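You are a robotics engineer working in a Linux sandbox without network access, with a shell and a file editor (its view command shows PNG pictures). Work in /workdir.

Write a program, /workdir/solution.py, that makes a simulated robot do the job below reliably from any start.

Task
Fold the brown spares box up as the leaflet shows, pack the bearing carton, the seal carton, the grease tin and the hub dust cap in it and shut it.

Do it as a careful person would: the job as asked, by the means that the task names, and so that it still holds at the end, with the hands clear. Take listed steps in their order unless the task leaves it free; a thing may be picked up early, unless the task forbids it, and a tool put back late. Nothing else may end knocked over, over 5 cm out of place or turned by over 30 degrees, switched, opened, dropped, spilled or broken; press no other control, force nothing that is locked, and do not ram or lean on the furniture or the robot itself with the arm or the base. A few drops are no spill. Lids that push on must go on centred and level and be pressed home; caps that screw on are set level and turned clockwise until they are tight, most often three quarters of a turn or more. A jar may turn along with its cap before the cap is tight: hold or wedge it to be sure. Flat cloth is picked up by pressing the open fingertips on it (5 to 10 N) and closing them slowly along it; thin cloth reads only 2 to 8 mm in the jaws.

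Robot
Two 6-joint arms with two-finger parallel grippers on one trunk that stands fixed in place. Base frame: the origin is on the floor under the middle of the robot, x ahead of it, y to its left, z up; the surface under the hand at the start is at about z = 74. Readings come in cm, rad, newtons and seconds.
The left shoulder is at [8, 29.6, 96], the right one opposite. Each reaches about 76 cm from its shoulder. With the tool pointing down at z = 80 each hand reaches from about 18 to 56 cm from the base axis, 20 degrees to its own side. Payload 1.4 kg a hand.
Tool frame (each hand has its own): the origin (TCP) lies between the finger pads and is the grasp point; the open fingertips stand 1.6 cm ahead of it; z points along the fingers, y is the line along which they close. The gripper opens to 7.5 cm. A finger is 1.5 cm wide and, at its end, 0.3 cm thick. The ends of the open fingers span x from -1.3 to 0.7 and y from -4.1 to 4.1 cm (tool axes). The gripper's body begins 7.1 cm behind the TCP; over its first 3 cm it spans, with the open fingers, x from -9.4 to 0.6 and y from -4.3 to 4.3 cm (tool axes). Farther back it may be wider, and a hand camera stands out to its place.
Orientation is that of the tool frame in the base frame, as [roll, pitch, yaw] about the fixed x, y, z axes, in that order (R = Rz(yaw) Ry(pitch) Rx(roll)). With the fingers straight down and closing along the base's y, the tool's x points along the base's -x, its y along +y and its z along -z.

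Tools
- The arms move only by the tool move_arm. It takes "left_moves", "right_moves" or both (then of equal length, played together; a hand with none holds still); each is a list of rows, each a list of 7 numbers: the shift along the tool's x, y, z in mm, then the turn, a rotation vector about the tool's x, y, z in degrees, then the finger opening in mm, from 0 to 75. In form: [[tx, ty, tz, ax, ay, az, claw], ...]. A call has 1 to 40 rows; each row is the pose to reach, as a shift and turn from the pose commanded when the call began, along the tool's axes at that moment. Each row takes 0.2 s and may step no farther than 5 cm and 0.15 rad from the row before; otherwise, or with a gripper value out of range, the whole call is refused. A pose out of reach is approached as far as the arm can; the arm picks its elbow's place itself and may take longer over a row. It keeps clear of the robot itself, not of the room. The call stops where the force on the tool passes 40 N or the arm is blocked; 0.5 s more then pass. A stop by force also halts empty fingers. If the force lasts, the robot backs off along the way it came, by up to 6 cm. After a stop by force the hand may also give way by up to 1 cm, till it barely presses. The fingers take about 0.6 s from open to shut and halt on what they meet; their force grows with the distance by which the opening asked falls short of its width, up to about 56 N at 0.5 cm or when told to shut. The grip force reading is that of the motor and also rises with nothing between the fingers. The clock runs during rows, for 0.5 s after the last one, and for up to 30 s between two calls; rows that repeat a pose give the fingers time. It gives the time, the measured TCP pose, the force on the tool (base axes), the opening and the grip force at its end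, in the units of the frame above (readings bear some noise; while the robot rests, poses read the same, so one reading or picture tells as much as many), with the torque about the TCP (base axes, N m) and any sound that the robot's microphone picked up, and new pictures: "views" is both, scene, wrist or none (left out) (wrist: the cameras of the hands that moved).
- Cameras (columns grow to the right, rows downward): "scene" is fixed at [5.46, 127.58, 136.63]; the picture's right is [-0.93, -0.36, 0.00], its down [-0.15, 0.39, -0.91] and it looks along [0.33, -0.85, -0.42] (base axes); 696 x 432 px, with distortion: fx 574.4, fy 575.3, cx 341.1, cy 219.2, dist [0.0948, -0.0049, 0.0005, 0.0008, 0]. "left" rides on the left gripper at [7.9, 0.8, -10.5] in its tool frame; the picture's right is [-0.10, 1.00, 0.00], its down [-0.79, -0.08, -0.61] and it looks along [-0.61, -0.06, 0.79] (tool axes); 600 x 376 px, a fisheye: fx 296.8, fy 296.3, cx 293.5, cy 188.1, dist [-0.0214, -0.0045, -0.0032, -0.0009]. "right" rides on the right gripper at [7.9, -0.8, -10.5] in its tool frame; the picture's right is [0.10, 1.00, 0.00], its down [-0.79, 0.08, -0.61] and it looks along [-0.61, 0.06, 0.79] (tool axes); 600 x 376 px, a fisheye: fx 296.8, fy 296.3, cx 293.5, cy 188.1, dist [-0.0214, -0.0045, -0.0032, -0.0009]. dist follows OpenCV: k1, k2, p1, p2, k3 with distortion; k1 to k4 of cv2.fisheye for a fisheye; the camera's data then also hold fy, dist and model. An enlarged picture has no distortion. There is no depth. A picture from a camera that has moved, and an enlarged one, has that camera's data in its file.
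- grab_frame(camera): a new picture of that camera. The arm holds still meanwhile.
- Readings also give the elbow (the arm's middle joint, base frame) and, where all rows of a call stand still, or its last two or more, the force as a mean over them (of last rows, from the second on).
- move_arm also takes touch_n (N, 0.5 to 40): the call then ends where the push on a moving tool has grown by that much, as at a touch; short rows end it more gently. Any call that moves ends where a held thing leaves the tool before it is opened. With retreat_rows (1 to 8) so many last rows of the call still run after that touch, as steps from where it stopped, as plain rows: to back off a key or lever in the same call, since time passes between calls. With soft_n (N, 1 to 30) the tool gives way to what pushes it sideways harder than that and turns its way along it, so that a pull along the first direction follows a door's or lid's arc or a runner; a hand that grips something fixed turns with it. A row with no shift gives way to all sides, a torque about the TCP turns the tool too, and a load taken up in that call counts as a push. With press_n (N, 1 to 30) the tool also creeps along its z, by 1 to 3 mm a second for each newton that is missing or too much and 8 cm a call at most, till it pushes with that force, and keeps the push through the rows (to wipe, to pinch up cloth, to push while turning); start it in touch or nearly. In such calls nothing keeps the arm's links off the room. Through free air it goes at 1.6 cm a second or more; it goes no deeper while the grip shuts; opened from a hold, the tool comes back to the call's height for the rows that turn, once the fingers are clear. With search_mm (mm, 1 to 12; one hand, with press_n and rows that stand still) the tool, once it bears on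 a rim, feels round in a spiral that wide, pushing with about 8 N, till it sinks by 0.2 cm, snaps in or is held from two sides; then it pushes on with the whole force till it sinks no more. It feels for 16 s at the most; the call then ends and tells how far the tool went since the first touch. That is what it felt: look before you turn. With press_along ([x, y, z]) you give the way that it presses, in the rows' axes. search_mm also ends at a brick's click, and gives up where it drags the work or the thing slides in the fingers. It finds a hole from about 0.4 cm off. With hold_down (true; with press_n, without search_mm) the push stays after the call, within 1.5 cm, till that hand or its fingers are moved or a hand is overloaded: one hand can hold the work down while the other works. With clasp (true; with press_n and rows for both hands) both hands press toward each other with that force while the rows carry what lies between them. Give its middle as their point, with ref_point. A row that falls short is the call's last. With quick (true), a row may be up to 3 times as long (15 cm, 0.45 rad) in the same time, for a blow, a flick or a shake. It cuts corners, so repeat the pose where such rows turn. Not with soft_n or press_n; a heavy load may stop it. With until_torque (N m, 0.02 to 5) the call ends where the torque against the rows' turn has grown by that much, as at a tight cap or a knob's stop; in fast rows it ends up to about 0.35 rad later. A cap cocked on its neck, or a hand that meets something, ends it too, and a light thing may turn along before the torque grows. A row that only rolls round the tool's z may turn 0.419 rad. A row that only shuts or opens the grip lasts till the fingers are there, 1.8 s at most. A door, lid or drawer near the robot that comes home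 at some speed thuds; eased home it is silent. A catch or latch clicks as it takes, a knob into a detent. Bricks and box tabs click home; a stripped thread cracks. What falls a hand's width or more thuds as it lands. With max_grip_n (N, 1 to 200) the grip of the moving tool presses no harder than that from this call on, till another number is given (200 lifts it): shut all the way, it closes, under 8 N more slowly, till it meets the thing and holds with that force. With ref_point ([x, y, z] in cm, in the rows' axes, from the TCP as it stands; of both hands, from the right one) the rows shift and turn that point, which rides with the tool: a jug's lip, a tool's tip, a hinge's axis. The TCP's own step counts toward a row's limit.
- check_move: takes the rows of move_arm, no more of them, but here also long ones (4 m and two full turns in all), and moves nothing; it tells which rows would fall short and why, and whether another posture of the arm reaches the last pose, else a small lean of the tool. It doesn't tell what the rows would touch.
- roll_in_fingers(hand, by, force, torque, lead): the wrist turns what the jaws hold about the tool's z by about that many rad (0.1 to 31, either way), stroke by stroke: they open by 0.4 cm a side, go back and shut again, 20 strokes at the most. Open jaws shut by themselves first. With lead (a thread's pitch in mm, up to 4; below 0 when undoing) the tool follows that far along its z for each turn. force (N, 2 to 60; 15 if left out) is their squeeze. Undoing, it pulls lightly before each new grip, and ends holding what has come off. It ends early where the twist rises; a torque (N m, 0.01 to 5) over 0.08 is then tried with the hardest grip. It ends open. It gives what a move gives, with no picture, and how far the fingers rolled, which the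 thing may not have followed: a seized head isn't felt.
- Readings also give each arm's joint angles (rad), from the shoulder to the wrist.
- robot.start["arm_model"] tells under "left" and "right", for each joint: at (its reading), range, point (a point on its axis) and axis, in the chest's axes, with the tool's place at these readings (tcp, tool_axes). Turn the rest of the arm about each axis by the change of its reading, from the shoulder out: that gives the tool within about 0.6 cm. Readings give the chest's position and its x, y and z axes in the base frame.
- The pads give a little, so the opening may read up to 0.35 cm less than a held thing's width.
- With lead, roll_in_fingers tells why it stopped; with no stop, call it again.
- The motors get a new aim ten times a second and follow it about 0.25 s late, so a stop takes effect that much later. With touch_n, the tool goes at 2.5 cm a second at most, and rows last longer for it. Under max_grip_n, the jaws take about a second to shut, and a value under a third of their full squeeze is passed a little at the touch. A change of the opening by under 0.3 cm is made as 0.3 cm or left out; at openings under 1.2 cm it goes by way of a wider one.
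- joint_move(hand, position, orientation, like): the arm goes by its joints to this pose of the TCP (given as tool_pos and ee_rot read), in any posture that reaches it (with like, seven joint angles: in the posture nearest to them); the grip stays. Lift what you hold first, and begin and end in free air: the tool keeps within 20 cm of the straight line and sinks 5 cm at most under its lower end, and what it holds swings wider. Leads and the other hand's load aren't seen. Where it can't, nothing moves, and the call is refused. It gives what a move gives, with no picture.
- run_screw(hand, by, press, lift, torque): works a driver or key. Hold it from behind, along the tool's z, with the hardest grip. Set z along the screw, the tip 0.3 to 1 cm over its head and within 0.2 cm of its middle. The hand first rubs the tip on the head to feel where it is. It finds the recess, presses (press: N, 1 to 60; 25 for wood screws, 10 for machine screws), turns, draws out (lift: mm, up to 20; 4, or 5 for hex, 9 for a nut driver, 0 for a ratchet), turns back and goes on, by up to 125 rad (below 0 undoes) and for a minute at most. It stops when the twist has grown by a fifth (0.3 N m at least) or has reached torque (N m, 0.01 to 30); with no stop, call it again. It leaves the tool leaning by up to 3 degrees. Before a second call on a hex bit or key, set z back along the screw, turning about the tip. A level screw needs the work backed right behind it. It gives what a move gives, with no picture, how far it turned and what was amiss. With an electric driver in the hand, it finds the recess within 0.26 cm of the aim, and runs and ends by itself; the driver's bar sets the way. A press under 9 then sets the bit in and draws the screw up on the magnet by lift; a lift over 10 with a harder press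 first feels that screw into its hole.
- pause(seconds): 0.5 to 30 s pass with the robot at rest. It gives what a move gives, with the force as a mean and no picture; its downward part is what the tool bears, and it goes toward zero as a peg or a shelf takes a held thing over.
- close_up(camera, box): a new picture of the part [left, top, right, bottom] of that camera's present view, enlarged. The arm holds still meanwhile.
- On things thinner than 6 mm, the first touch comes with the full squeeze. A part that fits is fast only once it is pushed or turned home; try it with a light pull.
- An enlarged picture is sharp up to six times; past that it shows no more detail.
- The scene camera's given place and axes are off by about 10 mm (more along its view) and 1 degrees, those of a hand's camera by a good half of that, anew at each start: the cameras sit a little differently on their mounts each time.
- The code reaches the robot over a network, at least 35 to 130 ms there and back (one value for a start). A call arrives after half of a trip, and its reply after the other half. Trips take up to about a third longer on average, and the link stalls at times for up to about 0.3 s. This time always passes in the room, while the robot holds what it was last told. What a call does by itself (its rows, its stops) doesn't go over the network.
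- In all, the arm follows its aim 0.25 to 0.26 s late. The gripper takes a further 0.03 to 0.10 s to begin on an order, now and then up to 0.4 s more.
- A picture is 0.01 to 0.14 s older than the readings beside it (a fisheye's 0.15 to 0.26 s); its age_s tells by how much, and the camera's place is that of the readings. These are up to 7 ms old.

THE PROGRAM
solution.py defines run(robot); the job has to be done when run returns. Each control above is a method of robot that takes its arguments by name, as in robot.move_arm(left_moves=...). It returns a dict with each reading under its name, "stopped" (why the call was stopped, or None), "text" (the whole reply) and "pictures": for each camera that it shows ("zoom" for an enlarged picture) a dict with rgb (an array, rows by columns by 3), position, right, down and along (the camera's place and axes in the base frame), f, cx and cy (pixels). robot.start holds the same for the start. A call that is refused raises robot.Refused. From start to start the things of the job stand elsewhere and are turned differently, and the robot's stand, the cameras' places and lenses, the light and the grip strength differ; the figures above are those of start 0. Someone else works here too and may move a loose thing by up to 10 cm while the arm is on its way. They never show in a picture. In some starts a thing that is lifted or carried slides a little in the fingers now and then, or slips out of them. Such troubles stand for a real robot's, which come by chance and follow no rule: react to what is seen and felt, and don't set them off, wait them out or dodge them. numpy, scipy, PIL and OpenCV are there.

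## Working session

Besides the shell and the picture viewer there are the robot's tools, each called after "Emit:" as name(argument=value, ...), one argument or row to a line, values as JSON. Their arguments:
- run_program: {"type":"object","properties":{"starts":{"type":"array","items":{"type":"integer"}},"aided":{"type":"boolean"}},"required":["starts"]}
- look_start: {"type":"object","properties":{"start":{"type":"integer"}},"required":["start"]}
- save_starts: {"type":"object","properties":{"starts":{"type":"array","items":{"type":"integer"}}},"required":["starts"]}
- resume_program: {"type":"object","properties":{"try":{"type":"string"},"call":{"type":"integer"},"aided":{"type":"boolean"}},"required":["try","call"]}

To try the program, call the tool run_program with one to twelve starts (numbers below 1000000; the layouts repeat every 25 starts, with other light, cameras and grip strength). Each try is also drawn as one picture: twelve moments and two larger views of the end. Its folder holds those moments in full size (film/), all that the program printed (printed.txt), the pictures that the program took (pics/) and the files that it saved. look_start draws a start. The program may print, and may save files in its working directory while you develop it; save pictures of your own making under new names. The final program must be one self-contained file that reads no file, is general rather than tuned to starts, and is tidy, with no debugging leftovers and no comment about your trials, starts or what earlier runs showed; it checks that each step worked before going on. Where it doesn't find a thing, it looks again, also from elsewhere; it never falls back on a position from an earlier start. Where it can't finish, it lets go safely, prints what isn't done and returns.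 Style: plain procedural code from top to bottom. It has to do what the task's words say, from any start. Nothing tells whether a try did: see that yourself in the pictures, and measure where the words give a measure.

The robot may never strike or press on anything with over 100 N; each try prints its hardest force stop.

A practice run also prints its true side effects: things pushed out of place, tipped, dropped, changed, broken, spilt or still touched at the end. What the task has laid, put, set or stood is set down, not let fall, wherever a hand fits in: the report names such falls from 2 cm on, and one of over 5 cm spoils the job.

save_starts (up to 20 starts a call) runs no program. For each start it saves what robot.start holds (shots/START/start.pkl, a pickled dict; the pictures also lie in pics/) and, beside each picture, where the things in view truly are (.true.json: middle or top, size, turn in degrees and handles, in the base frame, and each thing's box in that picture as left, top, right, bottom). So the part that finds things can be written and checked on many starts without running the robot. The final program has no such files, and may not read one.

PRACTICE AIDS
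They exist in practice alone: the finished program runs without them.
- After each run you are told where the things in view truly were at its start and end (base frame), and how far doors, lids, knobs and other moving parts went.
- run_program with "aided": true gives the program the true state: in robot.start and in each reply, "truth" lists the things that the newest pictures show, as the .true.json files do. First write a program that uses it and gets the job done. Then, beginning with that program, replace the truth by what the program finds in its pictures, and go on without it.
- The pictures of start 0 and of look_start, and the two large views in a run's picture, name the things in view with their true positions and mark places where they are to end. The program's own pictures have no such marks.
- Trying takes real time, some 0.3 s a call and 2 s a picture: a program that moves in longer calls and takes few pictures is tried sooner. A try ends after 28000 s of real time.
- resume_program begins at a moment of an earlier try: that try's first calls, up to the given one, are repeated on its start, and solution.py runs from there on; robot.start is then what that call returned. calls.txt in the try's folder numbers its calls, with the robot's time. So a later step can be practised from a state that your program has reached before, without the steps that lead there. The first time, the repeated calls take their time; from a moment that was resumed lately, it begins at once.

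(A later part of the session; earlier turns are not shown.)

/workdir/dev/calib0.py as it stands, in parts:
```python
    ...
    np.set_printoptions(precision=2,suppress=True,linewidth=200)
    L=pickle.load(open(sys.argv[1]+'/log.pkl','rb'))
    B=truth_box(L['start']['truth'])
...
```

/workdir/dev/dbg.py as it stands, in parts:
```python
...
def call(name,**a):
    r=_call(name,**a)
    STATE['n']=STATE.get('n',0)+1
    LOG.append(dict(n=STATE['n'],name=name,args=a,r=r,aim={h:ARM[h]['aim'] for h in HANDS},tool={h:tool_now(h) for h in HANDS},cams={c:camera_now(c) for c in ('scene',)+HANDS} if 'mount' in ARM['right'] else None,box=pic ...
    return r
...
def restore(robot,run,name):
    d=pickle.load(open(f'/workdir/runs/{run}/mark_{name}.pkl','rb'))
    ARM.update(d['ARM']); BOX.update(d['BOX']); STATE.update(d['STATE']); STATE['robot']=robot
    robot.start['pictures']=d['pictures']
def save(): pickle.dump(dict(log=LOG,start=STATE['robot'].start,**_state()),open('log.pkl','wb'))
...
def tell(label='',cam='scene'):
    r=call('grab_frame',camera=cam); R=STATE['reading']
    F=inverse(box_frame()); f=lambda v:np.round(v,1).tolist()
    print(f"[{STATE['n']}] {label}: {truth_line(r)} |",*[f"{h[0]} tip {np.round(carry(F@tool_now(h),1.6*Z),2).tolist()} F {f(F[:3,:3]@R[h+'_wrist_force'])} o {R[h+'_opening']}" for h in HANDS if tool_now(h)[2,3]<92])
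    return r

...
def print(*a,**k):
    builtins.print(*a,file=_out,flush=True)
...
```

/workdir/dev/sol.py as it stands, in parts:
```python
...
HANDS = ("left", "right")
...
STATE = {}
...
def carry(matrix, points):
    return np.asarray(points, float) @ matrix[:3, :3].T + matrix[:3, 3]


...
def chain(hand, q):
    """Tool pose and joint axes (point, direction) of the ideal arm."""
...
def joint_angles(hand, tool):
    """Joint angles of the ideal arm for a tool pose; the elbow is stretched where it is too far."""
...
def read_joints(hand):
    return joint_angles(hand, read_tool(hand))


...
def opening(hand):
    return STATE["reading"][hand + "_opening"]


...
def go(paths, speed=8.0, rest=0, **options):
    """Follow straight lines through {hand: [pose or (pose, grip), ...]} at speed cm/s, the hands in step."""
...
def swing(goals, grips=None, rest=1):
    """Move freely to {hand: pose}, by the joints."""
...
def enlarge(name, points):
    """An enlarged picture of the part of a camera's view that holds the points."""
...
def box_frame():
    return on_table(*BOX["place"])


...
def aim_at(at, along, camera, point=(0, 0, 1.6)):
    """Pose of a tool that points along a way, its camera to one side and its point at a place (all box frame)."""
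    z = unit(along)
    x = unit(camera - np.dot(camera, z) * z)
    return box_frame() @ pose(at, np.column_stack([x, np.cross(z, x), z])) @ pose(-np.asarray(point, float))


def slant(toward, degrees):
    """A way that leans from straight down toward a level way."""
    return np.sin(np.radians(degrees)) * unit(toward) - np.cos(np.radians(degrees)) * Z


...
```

```bash
cd /workdir; cat dev/dbg.py dev/build.sh dev/e2.py dev/o; cat dev/cam.py
```

```text
# ---- development hooks
import pickle, time
LOG=[]
_call=call
def call(name,**a):
    r=_call(name,**a)
    STATE['n']=STATE.get('n',0)+1
    LOG.append(dict(n=STATE['n'],name=name,args=a,r=r,aim={h:ARM[h]['aim'] for h in HANDS},tool={h:tool_now(h) for h in HANDS},cams={c:camera_now(c) for c in ('scene',)+HANDS} if 'mount' in ARM['right'] else None,box=pickle.loads(pickle.dumps(BOX))))
    return r
def _state():
    return dict(ARM=ARM,BOX=BOX,STATE={k:v for k,v in STATE.items() if k!='robot'},pictures=STATE['robot'].start['pictures'])
def mark(name):
    pickle.dump(_state(),open(f'mark_{name}.pkl','wb')); print('MARK',name,'call',STATE['n'],'t',STATE['reading']['time_s'])
def restore(robot,run,name):
    d=pickle.load(open(f'/workdir/runs/{run}/mark_{name}.pkl','rb'))
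    ARM.update(d['ARM']); BOX.update(d['BOX']); STATE.update(d['STATE']); STATE['robot']=robot
    robot.start['pictures']=d['pictures']
def save(): pickle.dump(dict(log=LOG,start=STATE['robot'].start,**_state()),open('log.pkl','wb'))
SHORT={'right front ear':'RFe','left front ear':'LFe','right back ear':'RBe','left back ear':'LBe','right side':'R','left side':'L','front wall':'F','wall top':'top','inner wall':'inn','back wall':'B','lid':'lid','lid flap':'flap','left lid wing':'Lw','right lid wing':'Rw'}
def truth_line(r):
    t=r.get('truth') or []
    if isinstance(t,dict): t=t['things']
    o=[]
    for x in t:
        if x['name']=='brown spares box': o.insert(0,f"box {x['centre']} yaw {x['yaw']} tilt {x['tilt']}")
        elif x['name'][17:] in SHORT and abs(x['now'])>0.4: o.append(f"{SHORT[x['name'][17:]]}={x['now']:.0f}")
    return ' '.join(o)
def tell(label='',cam='scene'):
    r=call('grab_frame',camera=cam); R=STATE['reading']
    F=inverse(box_frame()); f=lambda v:np.round(v,1).tolist()
    print(f"[{STATE['n']}] {label}: {truth_line(r)} |",*[f"{h[0]} tip {np.round(carry(F@tool_now(h),1.6*Z),2).tolist()} F {f(F[:3,:3]@R[h+'_wrist_force'])} o {R[h+'_opening']}" for h in HANDS if tool_now(h)[2,3]<92])
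    return r

import builtins
_out=open('out.txt','w')
def print(*a,**k):
    builtins.print(*a,file=_out,flush=True)
_play=play
def play(tracks,**o):
    ok=_play(tracks,**o)
    if not ok and STATE.get('strict',True): raise Failed('cut short')
    return ok
#!/bin/bash
# build.sh exp.py  -> solution.py with dev hooks ; build.sh final -> clean
cd /workdir
if [ "$1" = final ]; then cat src/*.py > solution.py; else cat src/*.py dev/dbg.py "$1" > solution.py; fi
python3 -m py_compile solution.py && cat src/*.py > dev/sol.py
def run(robot):
    restore(robot,'012_start8','cal')
    try:
        def P(z,t,o=7.5,x=6.8): return aim_at([x,-3,z],slant(X,t),-Y,(0,o/2+0.1,1.6))
        print(solve('left',P(0,-3)),solve('left',P(0,30,6.5)))
        swing({'left':P(5,-3)},{'left':75}); go({'left':[P(1.3,-3)]}); go({'left':[P(-0.8,-3)]},speed=2,rest=1)
        tell('down')
        go({'left':[(P(-0.8,-3,7.2),60)]},speed=2,rest=3,max_grip_n=5); tell('squeeze')
        for t,o in ((2,7.2),(8,7.1),(14,7.0),(20,6.8),(20,5),(10,3)):
            go({'left':[(P(-0.8,t,o),o*10-10)]},speed=2,rest=1); tell(f'{t}')
        go({'left':[(P(-0.8,10,7.5),75)]},speed=4,rest=1); tell('open')
        call('pause',seconds=10); tell('later')
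    finally: save()
#!/bin/bash
for d in $(ls -dt /workdir/runs/* | head -${1:-1} | tac); do echo $d; cut -c1-250 $d/out.txt; done
from base import *
def cam_pose(p): 
    R=np.array([p['right'],p['down'],p['along']],float).T
    u,_,v=np.linalg.svd(R)
    return pose(p['position'],u@v)
def project(p,C,P):
    X=(np.asarray(P,float)-C[:3,3])@C[:3,:3]
    k=p.get('dist'); fy=p.get('fy',p['f'])
    if p.get('model')=='fisheye':
        r=np.hypot(X[...,0],X[...,1])+1e-9; t=np.minimum(np.arctan2(r,X[...,2]),1.25); t2=t*t
        s=t*(1+t2*(k[0]+t2*(k[1]+t2*(k[2]+t2*k[3]))))/r
        x,y=X[...,0]*s,X[...,1]*s
    else:
        z=np.maximum(X[...,2],1e-3); x,y=X[...,0]/z,X[...,1]/z
        if k is not None:
            r2=np.minimum(x*x+y*y,2); g=1+r2*(k[0]+r2*(k[1]+r2*k[4]))
            x,y=x*g+2*k[2]*x*y+k[3]*(r2+2*x*x),y*g+k[2]*(r2+2*y*y)+2*k[3]*x*y
    return np.stack([p['f']*x+p['cx'],fy*y+p['cy']],-1)
def rectify(p,C,F,xr,yr,res,z=0.3):
    xs=np.arange(xr[0],xr[1],res); ys=np.arange(yr[0],yr[1],res)
    X,Y=np.meshgrid(xs,ys,indexing='ij')
    P=np.stack([X,Y,np.full_like(X,z)],-1)@F[:3,:3].T+F[:3,3]
    uv=project(p,C,P).astype(np.float32)
    return cv2.remap(p['rgb'],uv[...,0],uv[...,1],cv2.INTER_LINEAR)
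def show(ims,cols,name='/tmp/a.png',scale=1):
    h=max(i.shape[0] for i in ims); w=max(i.shape[1] for i in ims)
    rows=(len(ims)+cols-1)//cols
    o=np.zeros((h*rows,w*cols,3),np.uint8)
    for k,i in enumerate(ims):
        if i.ndim==2: i=np.dstack([i]*3)
        o[h*(k//cols):h*(k//cols)+i.shape[0],w*(k%cols):w*(k%cols)+i.shape[1]]=i
    if scale!=1: o=cv2.resize(o,None,fx=scale,fy=scale,interpolation=cv2.INTER_AREA if scale<1 else cv2.INTER_CUBIC)
    cv2.imwrite(name,o[...,::-1])
```

```bash
cd /workdir; ls runs runs/012_start8 runs/012_start8/film | head -80; ls start0/pics; cat shots/0/pics/000_scene.true.json 2>/dev/null | head -120
```

```text
runs:
003_start1
004_start0
005_start18
006_start1
007_start5
008_start5
009_start8
010_start8
011_start13
011_start18
011_start22
012_start8
013_start8

runs/012_start8:
calls.txt
film
film.png
log.pkl
mark_cal.pkl
mark_pre.pkl
out.txt
pics
printed.txt
solution.py

runs/012_start8/film:
00_0s.png
01_20s.png
02_44s.png
03_73s.png
04_93s.png
05_111s.png
06_115s.png
07_118s.png
08_130s.png
09_133s.png
10_136s.png
11_157s.png
000_left.json
000_left.png
000_right.json
000_right.png
000_scene.json
000_scene.png
{"time_s": 0.0, "things": [{"name": "brown spares box", "centre": [43.2, 15.9, 74.1], "size": [17.3, 18.3, 0.3], "yaw": 174.0, "tilt": 0, "foot_top_z": [74.0, 74.3], "box": [319, 229, 421, 279]}, {"name": "bearing carton", "centre": [41.0, 52.7, 75.0], "size": [5.4, 5.4, 2.0], "yaw": -101.0, "tilt": 0, "foot_top_z": [74.0, 76.0], "box": [293, 325, 336, 360]}, {"name": "brown spares box inside", "top": [43.2, 15.7, 74.3], "size": [14.6, 14.6], "yaw": 174.0}, {"name": "seal carton", "centre": [52.1, 57.4, 74.9], "size": [5.6, 5.6, 1.8], "yaw": -134.0, "tilt": 0, "foot_top_z": [74.0, 75.8], "box": [225, 328, 266, 363]},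 {"name": "grease tin", "centre": [68.9, -26.5, 75.1], "size": [5.0, 5.0, 2.1], "yaw": -9.0, "tilt": 0, "foot_top_z": [74.0, 76.1], "box": [329, 169, 345, 181]}, {"name": "hub dust cap", "centre": [63.0, -16.4, 75.1], "size": [5.0, 5.0, 2.2], "yaw": 166.0, "tilt": 0, "foot_top_z": [74.0, 76.2], "box": [333, 183, 352, 195]}, {"name": "brown spares box right front ear", "centre": [33.1, 28.7, 74.1], "handles": [[33.7, 30.9, 74.1]], "moves": "turns", "axis": [1.0, -0.1, 0.0], "pivot": [32.7, 25.8, 74.1], "now": -0.0, "shut_open": [90.0, 0.0], "box": [381, 278, 414, 296]}, {"name": "brown spares box right side", "centre": [31.9, 17.0, 74.1], "moves": "turns", "axis": [0.1, 1.0, 0.0], "pivot": [34.6, 16.7, 74.1], "now": 0.0, "shut_open": [90.0, 0.0], "box": [392, 243, 442, 284]}, {"name": "brown spares box front wall", "centre": [44.3, 27.6, 74.1], "moves": "turns", "axis": [1.0, -0.1, 0.0], "pivot": [44.1, 25.0, 74.1], "now": -0.0, "shut_open": [90.0, 0.0], "box": [307, 261, 391, 291]}, {"name": "brown spares box wall top", "centre": [44.6, 30.6, 74.1], "moves": "turns", "axis": [1.0, -0.1, 0.0], "pivot": [44.6, 30.3, 74.1], "now": -0.0, "shut_open": [90.0, 0.0], "box": [307, 271, 379, 291]}, {"name": "brown spares box inner wall", "centre": [44.9, 33.5, 74.1], "handles": [[45.1, 35.3, 74.1]], "moves": "turns", "axis": [1.0, -0.1, 0.0], "pivot": [44.7, 30.9, 74.1], "now": -0.0, "shut_open": [90.0, 0.0], "box": [295, 273, 378, 304]}, {"name": "brown spares box right back ear", "centre": [30.8, 5.3, 74.1], "handles": [[31.0, 3.0, 74.1]], "moves": "turns", "axis": [-1.0, 0.1, 0.0], "pivot": [31.0, 8.2, 74.1], "now": 0.0, "shut_open": [90.0, 0.0], "box": [422, 233, 447, 247]}, {"name": "brown spares box lid flap", "centre": [39.8, -17.9, 74.1], "handles": [[39.7, -19.4, 74.1]],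 "moves": "turns", "axis": [-1.0, 0.1, 0.0], "pivot": [40.0, -15.7, 74.1], "now": 0.0, "shut_open": [90.0, 0.0], "box": [394, 194, 448, 207]}, {"name": "brown spares box back wall", "centre": [42.0, 4.1, 74.1], "moves": "turns", "axis": [-1.0, 0.1, 0.0], "pivot": [42.3, 6.8, 74.1], "now": -0.0, "shut_open": [90.0, 0.0], "box": [355, 221, 428, 242]}, {"name": "brown spares box left front ear", "centre": [55.6, 26.4, 74.1], "handles": [[54.8, 28.8, 74.1]], "moves": "turns", "axis": [1.0, -0.1, 0.0], "pivot": [55.4, 23.5, 74.1], "now": -0.0, "shut_open": [90.0, 0.0], "box": [291, 255, 319, 272]}, {"name": "brown spares box left side", "centre": [54.4, 14.7, 74.1], "moves": "turns", "axis": [-0.1, -1.0, 0.0], "pivot": [51.8, 15.0, 74.1], "now": 0.0, "shut_open": [90.0, 0.0], "box": [300, 226, 355, 261]}]}
```

View /workdir/start0/pics/000_scene.png

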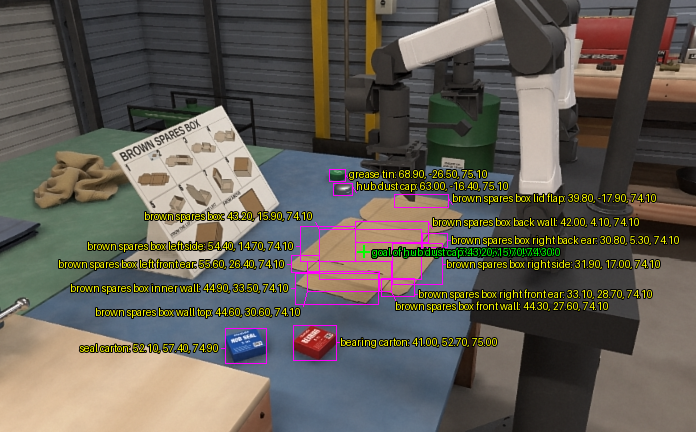

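```bash
cd /workdir; grep -ri "kit box" runs/*/printed.txt runs/*/*.txt | cut -c1-400 | head; cat runs/013_start8/printed.txt | cut -c1-400 | tail -20; cat runs/013_start8/out.txt
```

```text
[ 0.75764489  0.6887808   1.86023878  0.58085167  1.60584617 -0.9331036 ] [ 0.61106883  1.16603346  0.98173476  1.48989829  1.32043761 -1.14717062]
[49] down: box [44.7, 5.0, 74.1] yaw 176.0 tilt 0 | l tip [10.7, -3.0, 0.17] F [2.3, -1.9, 10.0] o 7.5
[51] squeeze: box [44.6, 5.0, 74.1] yaw 176.0 tilt 0 | l tip [10.82, -2.96, 0.12] F [3.9, -3.1, 8.7] o 6.14
[53] 2: box [44.7, 5.0, 74.1] yaw 176.0 tilt 0 R=5 | l tip [10.8, -2.95, 0.39] F [7.0, -2.2, 6.4] o 6.14
[55] 8: box [44.7, 5.0, 74.1] yaw 176.0 tilt 0 R=1 | l tip [10.74, -2.93, 0.76] F [6.7, -2.6, 6.1] o 6.07
[57] 14: box [44.7, 5.0, 74.1] yaw 176.0 tilt 0 R=1 | l tip [10.71, -2.99, 1.13] F [6.6, -3.4, 5.9] o 6.07
[59] 20: box [44.6, 5.0, 74.1] yaw 176.0 tilt 0 R=1 | l tip [10.49, -3.0, 1.46] F [8.3, -3.8, 4.2] o 5.64
[61] 20: box [44.6, 5.0, 74.1] yaw 176.0 tilt 0 R=1 | l tip [10.06, -2.96, 1.21] F [8.5, -3.1, 5.1] o 4.05
[63] 10: box [44.5, 5.1, 74.1] yaw 176.0 tilt 0 R=1 | l tip [9.51, -2.82, 0.58] F [-5.3, 3.5, 3.4] o 2.11
[65] open: box [45.3, 5.0, 74.1] yaw 175.0 tilt 0 R=1 | l tip [10.92, -3.06, 1.05] F [-5.1, 2.6, 4.0] o 7.48
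[67] later: box [45.3, 5.0, 74.1] yaw 175.0 tilt 0 R=1 | l tip [10.94, -3.03, 1.04] F [-3.6, 1.2, 3.9] o 7.48
```

View /workdir/runs/013_start8/film.png

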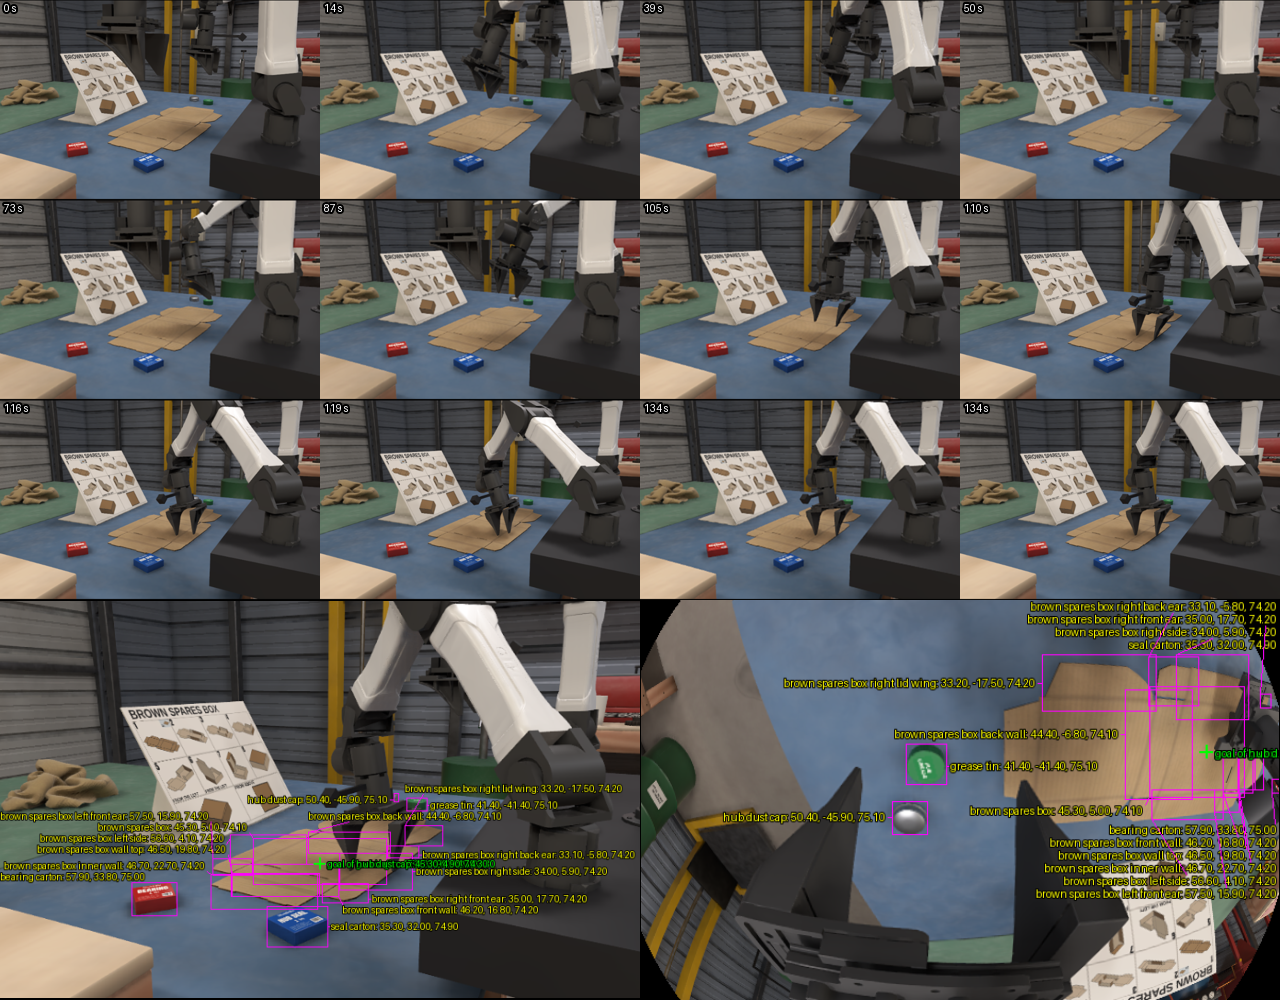

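```bash
cd /workdir; sed -i "s/aim={h:ARM\[h\]\['aim'\] for h in HANDS},/aim={h:ARM[h]['aim'] for h in HANDS},cmd={h:ARM[h]['command'] for h in HANDS},/" dev/dbg.py
cat > dev/e2.py <<'E'
def run(robot):
    restore(robot,'012_start8','cal')
    try:
        def P(z,t,o=7.5,x=6.8): return aim_at([x,-3,z],slant(X,t),-Y,(0,o/2+0.1,1.6))
        swing({'left':P(5,-2)},{'left':75}); go({'left':[P(1.3,-2)]}); go({'left':[P(-1.0,-2)]},speed=2,rest=1)
        tell('down')
        go({'left':[(P(-1,-2,7.2),40)]},speed=10,rest=5,max_grip_n=3); tell('squeeze')
        for t in (2,8,14,20,26,30):
            o=opening('left')
            go({'left':[(P(-1,t,o,min(8.3,14.05-o)),0)]},speed=2,rest=1); tell(f'{t}')
        call('pause',seconds=1); tell('hold')
        go({'left':[(P(0.6,30,5,8.3),50)]},speed=4,rest=1); tell('open')
        go({'left':[(P(0.6,10,7.5,5),75)]},speed=4,rest=1); tell('open')
        go({'left':[(P(8,0,7.5,5),75)]},speed=4,rest=1); tell('up')
        call('pause',seconds=10); tell('later')
        call('pause',seconds=30); tell('later')
    finally: save()
E
dev/build.sh dev/e2.py
```

```text
(no output)
```

Emit:
resume_program(
  try="012_start8",
  call=45,
  aided=true,
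)

```text
start 8: the program ran to its end; ended at 172 s after 30 calls; force stops 0; side effects: none; picture: runs/014_start8/film.png
truly, at the start (base frame, cm): brown spares box middle [44.7, 5.0, 74.1], turned 176.0 degrees; bearing carton middle [57.9, 33.8, 75.0], turned -130.0 degrees; brown spares box inside top [44.7, 4.8, 74.3], turned 176.0 degrees; seal carton middle [35.3, 32.0, 74.9], turned -110.0 degrees; grease tin middle [41.4, -41.4, 75.1], turned 3.0 degrees; hub dust cap middle [50.4, -45.9, 75.1], turned -155.0 degrees; brown spares box right back ear middle [32.5, -5.9, 74.1], turned to 0.0 degrees (shut 90.0, open 0.0); brown spares box right lid wing middle [32.7, -17.7, 74.1], turned to 0.0 degrees (shut 90.0, open 0.0); brown spares box back wall middle [43.8, -6.8, 74.1], turned to -0.0 degrees (shut 90.0, open 0.0); brown spares box lid middle [43.0, -18.1, 74.1], turned to 0.0 degrees (shut 90.0, open 0.0); brown spares box right side middle [33.4, 5.8, 74.1], turned to 0.0 degrees (shut 90.0, open 0.0); brown spares box lid flap middle [42.2, -28.9, 74.1], turned to 0.0 degrees (shut 90.0, open 0.0); brown spares box left lid wing middle [53.2, -19.2, 74.1], turned to 0.0 degrees (shut 90.0, open 0.0); brown spares box left back ear middle [55.1, -7.6, 74.1], turned to 0.0 degrees (shut 90.0, open 0.0); brown spares box right front ear middle [34.3, 17.5, 74.1], turned to -0.0 degrees (shut 90.0, open 0.0); brown spares box left side middle [56.0, 4.1, 74.1], turned to 0.0 degrees (shut 90.0, open 0.0)
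truly, at the end (base frame, cm): brown spares box middle [44.5, 5.2, 74.1], turned 176.0 degrees; bearing carton middle [57.9, 33.8, 75.0], turned -130.0 degrees; brown spares box inside top [44.5, 5.0, 74.3], turned 176.0 degrees; seal carton middle [35.3, 32.0, 74.9], turned -110.0 degrees; grease tin middle [41.4, -41.4, 75.1], turned 3.0 degrees; hub dust cap middle [50.4, -45.9, 75.1], turned -155.0 degrees; brown spares box right side middle [33.2, 6.0, 74.2], turned to 0.2 degrees (shut 90.0, open 0.0); brown spares box right front ear middle [34.0, 17.7, 74.2], turned to 0.0 degrees (shut 90.0, open 0.0); brown spares box front wall middle [45.3, 17.0, 74.2], turned to 0.0 degrees (shut 90.0, open 0.0); brown spares box right back ear middle [32.4, -5.8, 74.2], turned to 0.0 degrees (shut 90.0, open 0.0); brown spares box wall top middle [45.5, 20.0, 74.2], turned to 0.0 degrees (shut 90.0, open 0.0); brown spares box back wall middle [43.7, -6.6, 74.1], turned to 0.0 degrees (shut 90.0, open 0.0); brown spares box inner wall middle [45.7, 22.9, 74.2], turned to 0.0 degrees (shut 90.0, open 0.0); brown spares box left side middle [55.8, 4.4, 74.1], turned to -0.0 degrees (shut 90.0, open 0.0); brown spares box left front ear middle [56.5, 16.2, 74.2], turned to 0.0 degrees (shut 90.0, open 0.0); brown spares box left back ear middle [54.9, -7.3, 74.2], turned to 0.0 degrees (shut 90.0, open 0.0)
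truly, parts that move: brown spares box right back ear turns from 90 (shut) to 0 (open) degrees: 0 at the start, 0 to 0 on the way, 0 at the end; brown spares box right lid wing turns from 90 (shut) to 0 (open) degrees: 0 at the start, 0 to 0 on the way, 0 at the end; brown spares box back wall turns from 90 (shut) to 0 (open) degrees: -0 at the start, -0 to 0.1 on the way, 0 at the end; brown spares box lid turns from 90 (shut) to 0 (open) degrees: 0 at the start, 0 to 0 on the way, 0 at the end; brown spares box right side turns from 90 (shut) to 0 (open) degrees: 0 at the start, 0 to 4.2 on the way, 0.2 at the end; brown spares box lid flap turns from 90 (shut) to 0 (open) degrees: 0 at the start, 0 to 0 on the way, 0 at the end; brown spares box left lid wing turns from 90 (shut) to 0 (open) degrees: 0 at the start, 0 to 0 on the way, 0 at the end; brown spares box left back ear turns from 90 (shut) to 0 (open) degrees: 0 at the start, 0 to 0 on the way, 0 at the end
```

```bash
cd /workdir; dev/o
```

```text
/workdir/runs/014_start8
[49] down: box [44.7, 4.9, 74.1] yaw 176.0 tilt 0 | l tip [10.8, -3.01, 0.11] F [1.9, -1.2, 10.3] o 7.5
[51] squeeze: box [44.6, 5.0, 74.1] yaw 176.0 tilt 0 | l tip [10.61, -3.0, 0.12] F [5.7, -5.1, 9.7] o 6.7
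[53] 2: box [44.6, 5.0, 74.1] yaw 176.0 tilt 0 R=4 | l tip [10.65, -2.99, 0.34] F [7.6, -3.6, 6.8] o 6.68
[55] 8: box [44.4, 5.0, 74.1] yaw 176.0 tilt 0 | l tip [10.39, -2.98, 0.68] F [5.2, -2.6, 6.0] o 5.64
[57] 14: box [43.8, 5.1, 74.1] yaw 177.0 tilt 0 | l tip [9.87, -2.82, 0.63] F [2.2, -2.4, 5.1] o 2.67
[59] 20: box [43.6, 5.1, 74.1] yaw 177.0 tilt 0 | l tip [9.55, -2.7, 0.43] F [7.4, -3.6, 4.3] o 0.0
[61] 26: box [43.6, 5.1, 74.1] yaw 177.0 tilt 0 | l tip [9.48, -2.68, 0.46] F [9.5, -3.5, 6.1] o 0.0
[63] 30: box [43.6, 5.1, 74.1] yaw 177.0 tilt 0 | l tip [9.43, -2.66, 0.49] F [11.2, -4.1, 4.9] o 0.0
[65] hold: box [43.6, 5.1, 74.1] yaw 177.0 tilt 0 | l tip [9.43, -2.67, 0.49] F [11.1, -4.6, 5.3] o 0.0
[67] open: box [43.7, 5.2, 74.1] yaw 177.0 tilt 0 | l tip [11.38, -2.76, 1.95] F [-9.1, 4.0, -1.6] o 5.02
[69] open: box [44.5, 5.2, 74.1] yaw 176.0 tilt 0 | l tip [9.59, -3.3, 1.2] F [-6.5, 3.3, -1.0] o 7.46
[71] up: box [44.5, 5.2, 74.1] yaw 176.0 tilt 0 | l tip [8.95, -3.0, 7.65] F [-6.9, 4.6, -0.4] o 7.46
[73] later: box [44.5, 5.2, 74.1] yaw 176.0 tilt 0 | l tip [9.01, -2.98, 7.68] F [-6.0, 5.1, -1.5] o 7.46
[75] later: box [44.5, 5.2, 74.1] yaw 176.0 tilt 0 | l tip [9.1, -2.96, 7.75] F [-4.3, 2.2, -0.8] o 7.46
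```

```bash
cd /workdir; cat >> dev/dbg.py <<'E'
def peek(hand,at,r=2.0):
    """zoom round a box-frame point"""
    return enlarge(hand,carry(box_frame(),[np.add(at,[a,b,c]) for a in(-r,r) for b in(-r,r) for c in (-r/2,r/2)]))
E
cat > dev/z <<'E'
#!/usr/bin/env python3
# dev/z [cols] [scale] [first] [last] [kind]: montage of pictures of the last run
import sys,glob,os,pickle,numpy as np,cv2
sys.path.insert(0,'/workdir/dev')
a=sys.argv[1:]+[None]*6
d=max(glob.glob('/workdir/runs/*'),key=os.path.getmtime) if not a[5] else glob.glob('/workdir/runs/'+a[5]+'*')[0]
L=pickle.load(open(d+'/log.pkl','rb'))['log']
cols=int(a[0] or 4); W=int(a[1] or 400); kind=a[4] or 'zoom'
ims=[]
for e in L:
    if not(int(a[2] or 0)<=e['n']<=int(a[3] or 9999)): continue
    for k,p in (e['r'].get('pictures') or {}).items():
        if k in kind.split(','):
            im=p['rgb']; s=min(W/im.shape[1],W*.75/im.shape[0]); im=cv2.resize(im,None,fx=s,fy=s,interpolation=cv2.INTER_AREA)
            im=np.ascontiguousarray(im); cv2.putText(im,str(e['n']),(3,14),0,0.5,(255,255,0),1); ims.append(im)
h=max(i.shape[0] for i in ims); w=max(i.shape[1] for i in ims); rows=(len(ims)+cols-1)//cols
o=np.zeros((h*rows,w*cols,3),np.uint8)
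for k,i in enumerate(ims): o[h*(k//cols):h*(k//cols)+i.shape[0],w*(k%cols):w*(k%cols)+i.shape[1]]=i
cv2.imwrite('/tmp/a.png',o[...,::-1]); print(len(ims),o.shape)
E
chmod +x dev/z
cat > dev/e2.py <<'E'
def run(robot):
    restore(robot,'012_start8','cal')
    try:
        def P(z,t,o=7.5,x=6.8): return aim_at([x,-3,z],slant(X,t),-Y,(0,o/2+0.1,1.6))
        def see(l):
            tell(l); peek('right',[13.5,2,0.5],1.5); peek('left',[13.5,-3,0.5],1.5)
        swing({'left':P(5,-2),'right':aim_at([13,24,2],slant(-Y,50),Z)},{'left':75}); go({'left':[P(1.3,-2)]}); go({'left':[P(-1.5,-2)]},speed=2,rest=1)
        see('down')
        go({'left':[(P(-1.5,-2,7.2),40)]},speed=10,rest=5,max_grip_n=6); see('squeeze')
        for t in (0,2,4,6,8,10,13):
            o=opening('left')
            go({'left':[(P(-1.5,t,o,min(8.3,14.05-o)),0)]},speed=2,rest=1); see(f'{t}')
    finally: save()
E
dev/build.sh dev/e2.py
```

```text
(no output)
```

Emit:
resume_program(
  try="012_start8",
  call=45,
  aided=true,
)

```text
start 8: the program ran to its end; ended at 125 s after 38 calls; force stops 0; side effects: kit box is still touched; kit box flap is still touched; picture: runs/015_start8/film.png
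truly, at the start (base frame, cm): brown spares box middle [44.7, 5.0, 74.1], turned 176.0 degrees; bearing carton middle [57.9, 33.8, 75.0], turned -130.0 degrees; brown spares box inside top [44.7, 4.8, 74.3], turned 176.0 degrees; seal carton middle [35.3, 32.0, 74.9], turned -110.0 degrees; grease tin middle [41.4, -41.4, 75.1], turned 3.0 degrees; hub dust cap middle [50.4, -45.9, 75.1], turned -155.0 degrees; brown spares box right back ear middle [32.5, -5.9, 74.1], turned to 0.0 degrees (shut 90.0, open 0.0); brown spares box right lid wing middle [32.7, -17.7, 74.1], turned to 0.0 degrees (shut 90.0, open 0.0); brown spares box back wall middle [43.8, -6.8, 74.1], turned to -0.0 degrees (shut 90.0, open 0.0); brown spares box lid middle [43.0, -18.1, 74.1], turned to 0.0 degrees (shut 90.0, open 0.0); brown spares box right side middle [33.4, 5.8, 74.1], turned to 0.0 degrees (shut 90.0, open 0.0); brown spares box lid flap middle [42.2, -28.9, 74.1], turned to 0.0 degrees (shut 90.0, open 0.0); brown spares box left lid wing middle [53.2, -19.2, 74.1], turned to 0.0 degrees (shut 90.0, open 0.0); brown spares box left back ear middle [55.1, -7.6, 74.1], turned to 0.0 degrees (shut 90.0, open 0.0); brown spares box right front ear middle [34.3, 17.5, 74.1], turned to -0.0 degrees (shut 90.0, open 0.0); brown spares box left side middle [56.0, 4.1, 74.1], turned to 0.0 degrees (shut 90.0, open 0.0)
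truly, at the end (base frame, cm): brown spares box middle [43.9, 5.3, 74.2], turned 177.0 degrees; bearing carton middle [57.9, 33.8, 75.0], turned -130.0 degrees; brown spares box inside top [43.9, 5.2, 74.3], turned 177.0 degrees; seal carton middle [35.3, 32.0, 74.9], turned -110.0 degrees; grease tin middle [41.4, -41.4, 75.1], turned 3.0 degrees; hub dust cap middle [50.4, -45.9, 75.1], turned -155.0 degrees; brown spares box right lid wing middle [32.5, -17.6, 74.2], turned to 0.0 degrees (shut 90.0, open 0.0); brown spares box right side middle [32.6, 5.9, 74.2], turned to 0.1 degrees (shut 90.0, open 0.0); brown spares box right front ear middle [33.2, 17.6, 74.2], turned to 0.0 degrees (shut 90.0, open 0.0); brown spares box front wall middle [44.5, 17.2, 74.2], turned to 0.0 degrees (shut 90.0, open 0.0); brown spares box lid middle [42.7, -17.8, 74.2], turned to -0.0 degrees (shut 90.0, open 0.0); brown spares box right back ear middle [32.0, -5.8, 74.2], turned to 0.0 degrees (shut 90.0, open 0.0); brown spares box wall top middle [44.6, 20.1, 74.2], turned to -0.0 degrees (shut 90.0, open 0.0); brown spares box lid flap middle [42.2, -28.6, 74.1], turned to -0.1 degrees (shut 90.0, open 0.0); brown spares box back wall middle [43.3, -6.5, 74.2], turned to 0.0 degrees (shut 90.0, open 0.0); brown spares box inner wall middle [44.8, 23.1, 74.2], turned to -0.0 degrees (shut 90.0, open 0.0)
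truly, parts that move: brown spares box right back ear turns from 90 (shut) to 0 (open) degrees: 0 at the start, 0 to 0 on the way, 0 at the end; brown spares box right lid wing turns from 90 (shut) to 0 (open) degrees: 0 at the start, 0 to 0.1 on the way, 0 at the end; brown spares box back wall turns from 90 (shut) to 0 (open) degrees: -0 at the start, -0 to -0 on the way, 0 at the end; brown spares box lid turns from 90 (shut) to 0 (open) degrees: 0 at the start, 0 to 0 on the way, -0 at the end; brown spares box right side turns from 90 (shut) to 0 (open) degrees: 0 at the start, 0 to 8.5 on the way, 0.1 at the end; brown spares box lid flap turns from 90 (shut) to 0 (open) degrees: 0 at the start, -0.1 to 0 on the way, -0.1 at the end; brown spares box left lid wing turns from 90 (shut) to 0 (open) degrees: 0 at the start, 0 to 0 on the way, 0 at the end; brown spares box left back ear turns from 90 (shut) to 0 (open) degrees: 0 at the start, 0 to 0 on the way, 0 at the end
```

```bash
cd /workdir; dev/o; dev/z 6 300
```

```text
/workdir/runs/015_start8
[49] down: box [44.8, 5.1, 74.2] yaw 176.0 tilt 0 | l tip [10.76, -2.88, 0.08] F [4.2, -2.7, 13.5] o 7.5 r tip [12.16, 24.46, 2.44] F [-1.0, 5.4, 15.3] o 7.5
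[53] squeeze: box [44.7, 5.1, 74.2] yaw 176.0 tilt 0 | l tip [10.55, -2.91, 0.1] F [6.3, -2.8, 11.1] o 6.54 r tip [12.14, 24.46, 2.46] F [-0.5, 5.2, 15.3] o 7.5
[57] 0: box [44.7, 5.1, 74.1] yaw 176.0 tilt 0 R=1 | l tip [10.6, -2.87, 0.13] F [7.5, -2.1, 9.9] o 6.54 r tip [12.13, 24.45, 2.47] F [-0.8, 5.6, 15.9] o 7.5
[61] 2: box [44.7, 5.1, 74.1] yaw 176.0 tilt 0 R=4 | l tip [10.63, -2.86, 0.26] F [6.8, -2.5, 10.7] o 6.54 r tip [12.13, 24.45, 2.48] F [-0.9, 5.5, 16.1] o 7.5
[65] 4: box [44.7, 5.1, 74.1] yaw 176.0 tilt 0 R=6 | l tip [10.59, -2.89, 0.38] F [7.5, -2.8, 10.1] o 6.53 r tip [12.12, 24.45, 2.49] F [-1.8, 5.9, 15.1] o 7.5
[69] 6: box [44.7, 5.1, 74.1] yaw 176.0 tilt 0 R=8 | l tip [10.59, -2.87, 0.52] F [7.7, -2.0, 9.3] o 6.53 r tip [12.12, 24.45, 2.49] F [-2.8, 6.0, 15.9] o 7.5
[73] 8: box [44.6, 5.2, 74.2] yaw 176.0 tilt 0 | l tip [10.13, -2.87, 0.57] F [4.6, -1.2, 8.1] o 5.17 r tip [12.12, 24.42, 2.51] F [-0.9, 5.3, 17.2] o 7.5
[77] 10: box [44.3, 5.2, 74.2] yaw 177.0 tilt 0 | l tip [9.49, -2.82, 0.45] F [4.6, -2.4, 7.9] o 2.77 r tip [12.1, 24.42, 2.54] F [-1.6, 6.2, 16.2] o 7.5
[81] 13: box [43.9, 5.3, 74.2] yaw 177.0 tilt 0 | l tip [8.77, -2.69, 0.31] F [5.5, -2.3, 7.4] o 0.0 r tip [12.1, 24.4, 2.56] F [-0.9, 5.7, 15.4] o 7.5
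18 (675, 1350, 3)
```

View /tmp/a.png

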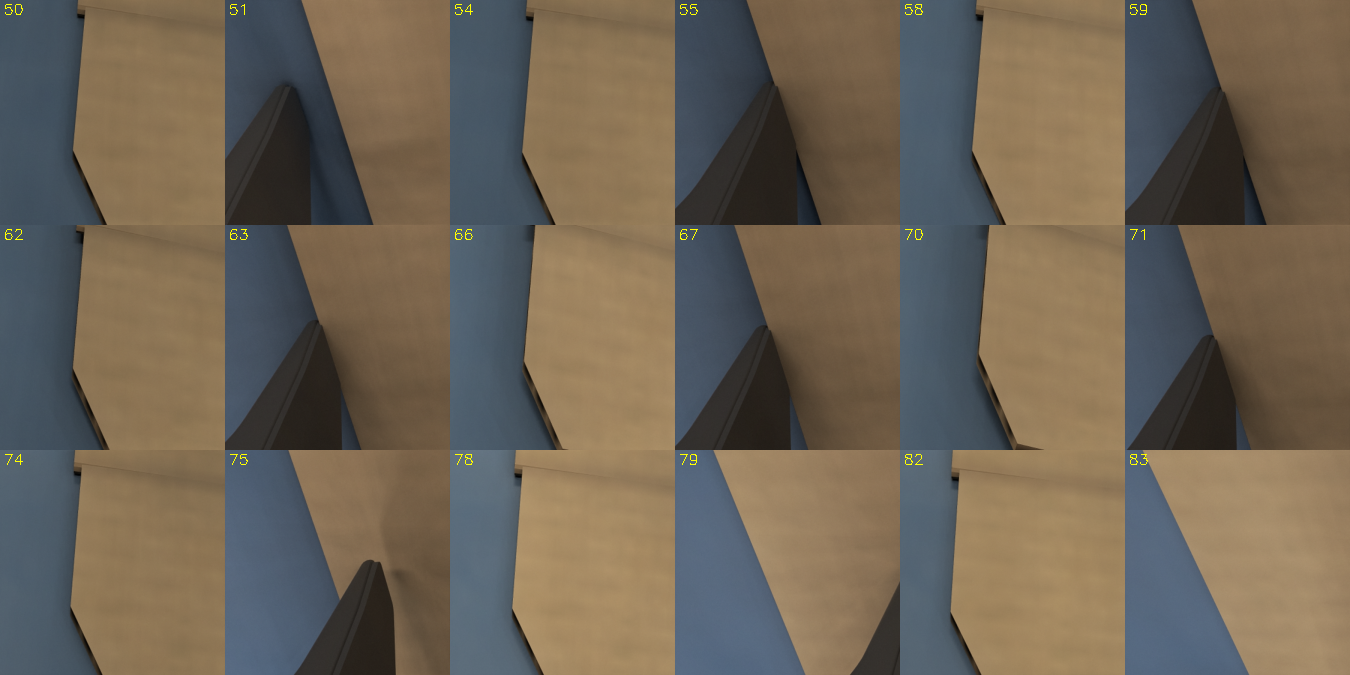

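```bash
cd /workdir/dev; cat > t1.py <<'E'
from sol import *
import pickle
D=pickle.load(open('/workdir/runs/015_start8/log.pkl','rb'))
np.set_printoptions(precision=3,suppress=True,linewidth=150)
for h in HANDS:
  A=[];B=[]
  for e in D['log']:
    if e['name']!='move_arm': continue
    r=e['r']; STATE['reading']=r
    q=read_joints(h); T,axes=chain(h,q)
    J=np.array([np.r_[np.cross(a,T[:3,3]-p)/100,a] for p,a in axes])
    tau=-J@np.r_[r[h+'_wrist_force'],r[h+'_torque']]
    dq=joint_angles(h,e['cmd'][h])-q
    print(h[0],e['n'],dq,tau,r[h+'_finger_force'])
    A.append(dq);B.append(tau)
  A=np.array(A);B=np.array(B); print((A*B).sum(0)/(A*A).sum(0))
E
python3 t1.py
```

```text
l 46 [-1.01  -0.507 -0.113  0.667 -0.01   0.888] [ 0.502  0.7    0.19  -0.28  -0.188 -0.035] 0.0
l 47 [-0.    -0.064 -0.028  0.099  0.008 -0.014] [ 0.047  1.163  0.667 -0.071 -0.082 -0.022] 0.1
l 48 [ 0.001 -0.011  0.005  0.018  0.007 -0.006] [-0.004  3.28  -0.005 -1.736 -0.036 -0.175] 0.1
l 52 [ 0.005  0.05   0.036 -0.08  -0.002 -0.001] [-0.34   2.666 -0.577 -1.586 -0.215 -0.3  ] 6.2
l 56 [-0.006  0.045  0.025 -0.075  0.007 -0.012] [-0.798  2.246 -0.88  -1.62  -0.159 -0.36 ] 6.5
l 60 [-0.008  0.035  0.041 -0.075 -0.021 -0.007] [-0.557  2.597 -0.639 -1.634 -0.319 -0.33 ] 6.5
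l 64 [-0.008  0.033  0.043 -0.075 -0.022 -0.007] [-0.616  2.311 -0.979 -1.805 -0.206 -0.374] 5.5
l 68 [-0.008  0.03   0.047 -0.078 -0.021 -0.008] [-0.898  2.112 -0.987 -1.767 -0.1   -0.356] 5.4
l 72 [ 0.002  0.026  0.053 -0.069 -0.013  0.001] [-0.471  2.005 -0.333 -1.362  0.002 -0.306] 0.0
l 76 [ 0.002  0.025  0.048 -0.039 -0.03   0.001] [-0.138  1.871 -0.571 -1.487 -0.198 -0.262] 0.8
l 80 [ 0.021 -0.021  0.128 -0.094 -0.007  0.023] [-0.258  1.555 -0.932 -1.752 -0.003 -0.371] 27.0
[-0.485  0.25  -8.48   1.476  7.055 -0.035]
r 46 [-0.06  -0.605 -0.757  1.221  0.862 -1.368] [ 1.155  3.847  1.457 -0.171  0.061  0.059] 0.0
r 47 [ 0.015  0.053  0.016 -0.02  -0.028  0.012] [ 1.097  3.413  1.123 -0.227 -0.079  0.068] 0.0
r 48 [ 0.016  0.051  0.019 -0.021 -0.025  0.011] [ 0.926  3.403  1.219 -0.267  0.016  0.08 ] 0.1
r 52 [ 0.016  0.051  0.019 -0.02  -0.024  0.01 ] [ 0.888  3.373  1.077 -0.276  0.057  0.101] 0.1
r 56 [ 0.017  0.05   0.019 -0.02  -0.022  0.01 ] [ 1.071  3.58   1.258 -0.225  0.121  0.066] 0.0
r 60 [ 0.017  0.051  0.019 -0.02  -0.022  0.01 ] [ 0.992  3.606  1.274 -0.249  0.144  0.094] 0.0
r 64 [ 0.017  0.049  0.02  -0.021 -0.02   0.012] [ 1.149  3.596  1.623 -0.062 -0.039  0.086] 0.0
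r 68 [ 0.017  0.05   0.018 -0.016 -0.02   0.009] [1.285 3.892 1.979 0.02  0.111 0.032] 0.1
r 72 [ 0.016  0.05   0.019 -0.018 -0.019  0.009] [ 0.962  3.809  1.284 -0.301  0.152  0.054] 0.0
r 76 [ 0.017  0.052  0.015 -0.013 -0.019  0.005] [ 1.222  3.759  1.565 -0.133  0.095  0.07 ] 0.2
r 80 [ 0.017  0.051  0.017 -0.015 -0.017  0.007] [ 1.063  3.497  1.29  -0.187  0.074  0.103] 0.1
[16.704 -1.272 -1.483 -0.116  0.054 -0.039]
```

```bash
cd /workdir/dev; cat > t1.py <<'E'
from sol import *
import pickle
D=pickle.load(open('/workdir/runs/015_start8/log.pkl','rb'))
np.set_printoptions(precision=3,suppress=True,linewidth=150)
for h in HANDS[:1]:
  A=[];B=[]
  for e,f in zip(D['log'],D['log'][1:]):
    if e['name']!='move_arm': continue
    r=e['r']; STATE['reading']=r
    q=read_joints(h); T,axes=chain(h,q)
    J=np.array([np.r_[np.cross(a,T[:3,3]-p)/100,a] for p,a in axes])
    tau=-J@np.r_[r[h+'_wrist_force'],r[h+'_torque']]
    dq=joint_angles(h,f['cmd'][h])-q
    print(h[0],e['n'],dq,tau,r[h+'_finger_force'])
    A.append(dq);B.append(tau)
  A=np.array(A);B=np.array(B); print((A*B).sum(0)/(A*A).sum(0))
print(D['log'][6]['r']['text'])
E
python3 t1.py
```

```text
l 46 [ 0.005  0.018  0.007 -0.012  0.008 -0.012] [ 0.502  0.7    0.19  -0.28  -0.188 -0.035] 0.0
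l 47 [ 0.001  0.018  0.01  -0.02   0.008 -0.006] [ 0.047  1.163  0.667 -0.071 -0.082 -0.022] 0.1
l 48 [ 0.002  0.06   0.019 -0.067  0.007 -0.   ] [-0.004  3.28  -0.005 -1.736 -0.036 -0.175] 0.1
l 52 [-0.008  0.053  0.008 -0.053 -0.002 -0.014] [-0.34   2.666 -0.577 -1.586 -0.215 -0.3  ] 6.2
l 56 [-0.017  0.052  0.003 -0.026 -0.04  -0.016] [-0.798  2.246 -0.88  -1.62  -0.159 -0.36 ] 6.5
l 60 [-0.018  0.052  0.002 -0.025 -0.042 -0.017] [-0.557  2.597 -0.639 -1.634 -0.319 -0.33 ] 6.5
l 64 [-0.018  0.052  0.002 -0.025 -0.042 -0.018] [-0.616  2.311 -0.979 -1.805 -0.206 -0.374] 5.5
l 68 [-0.018  0.05   0.006 -0.028 -0.041 -0.019] [-0.898  2.112 -0.987 -1.767 -0.1   -0.356] 5.4
l 72 [-0.007  0.048  0.01  -0.018 -0.032 -0.011] [-0.471  2.005 -0.333 -1.362  0.002 -0.306] 0.0
l 76 [-0.005  0.048  0.009  0.006 -0.049 -0.01 ] [-0.138  1.871 -0.571 -1.487 -0.198 -0.262] 0.8
l 80 [-0.007  0.054 -0.004  0.009 -0.031 -0.011] [-0.258  1.555 -0.932 -1.752 -0.003 -0.371] 27.0
[ 41.765  44.437 -15.735  34.916   3.516  20.091]
time_s: 111.6
left_tool_pos: [34.53, 8.82, 75.78]
left_ee_rot: [3.126, -0.037, 1.449]
left_wrist_force: [-6.1, 3.3, 11.1]
left_mean force: [-6.38, 3.04, 11.44]
left_torque: [-0.19, -0.27, 0.01]
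left_opening: 6.54
left_finger_force: 6.2
left_joint angles: [0.757, 0.702, 0.0, 1.822, 0.627, 1.609, -0.935]
left_elbow: [19.81, 16.9, 116.22]
right_tool_pos: [30.95, -19.25, 78.01]
right_ee_rot: [-3.103, -0.89, 1.458]
right_wrist_force: [0.1, -5.2, 15.3]
right_mean force: [0.58, -5.48, 15.99]
right_torque: [-1.88, 0.32, 0.42]
right_opening: 7.5
right_finger_force: 0.1
right_joint angles: [-0.202, 0.677, 0.0, 2.424, 0.211, 0.691, 1.382]
right_elbow: [24.2, -33.7, 116.61]
left joints allow a turn about the tool's z of: [1.047, -3.142]
chest position: [-0.04, -0.01, 95.99]
chest axes: [[1.0, 0.0, 0.0003], [0.0, 1.0, 0.0], [-0.0003, 0.0, 1.0]]
```

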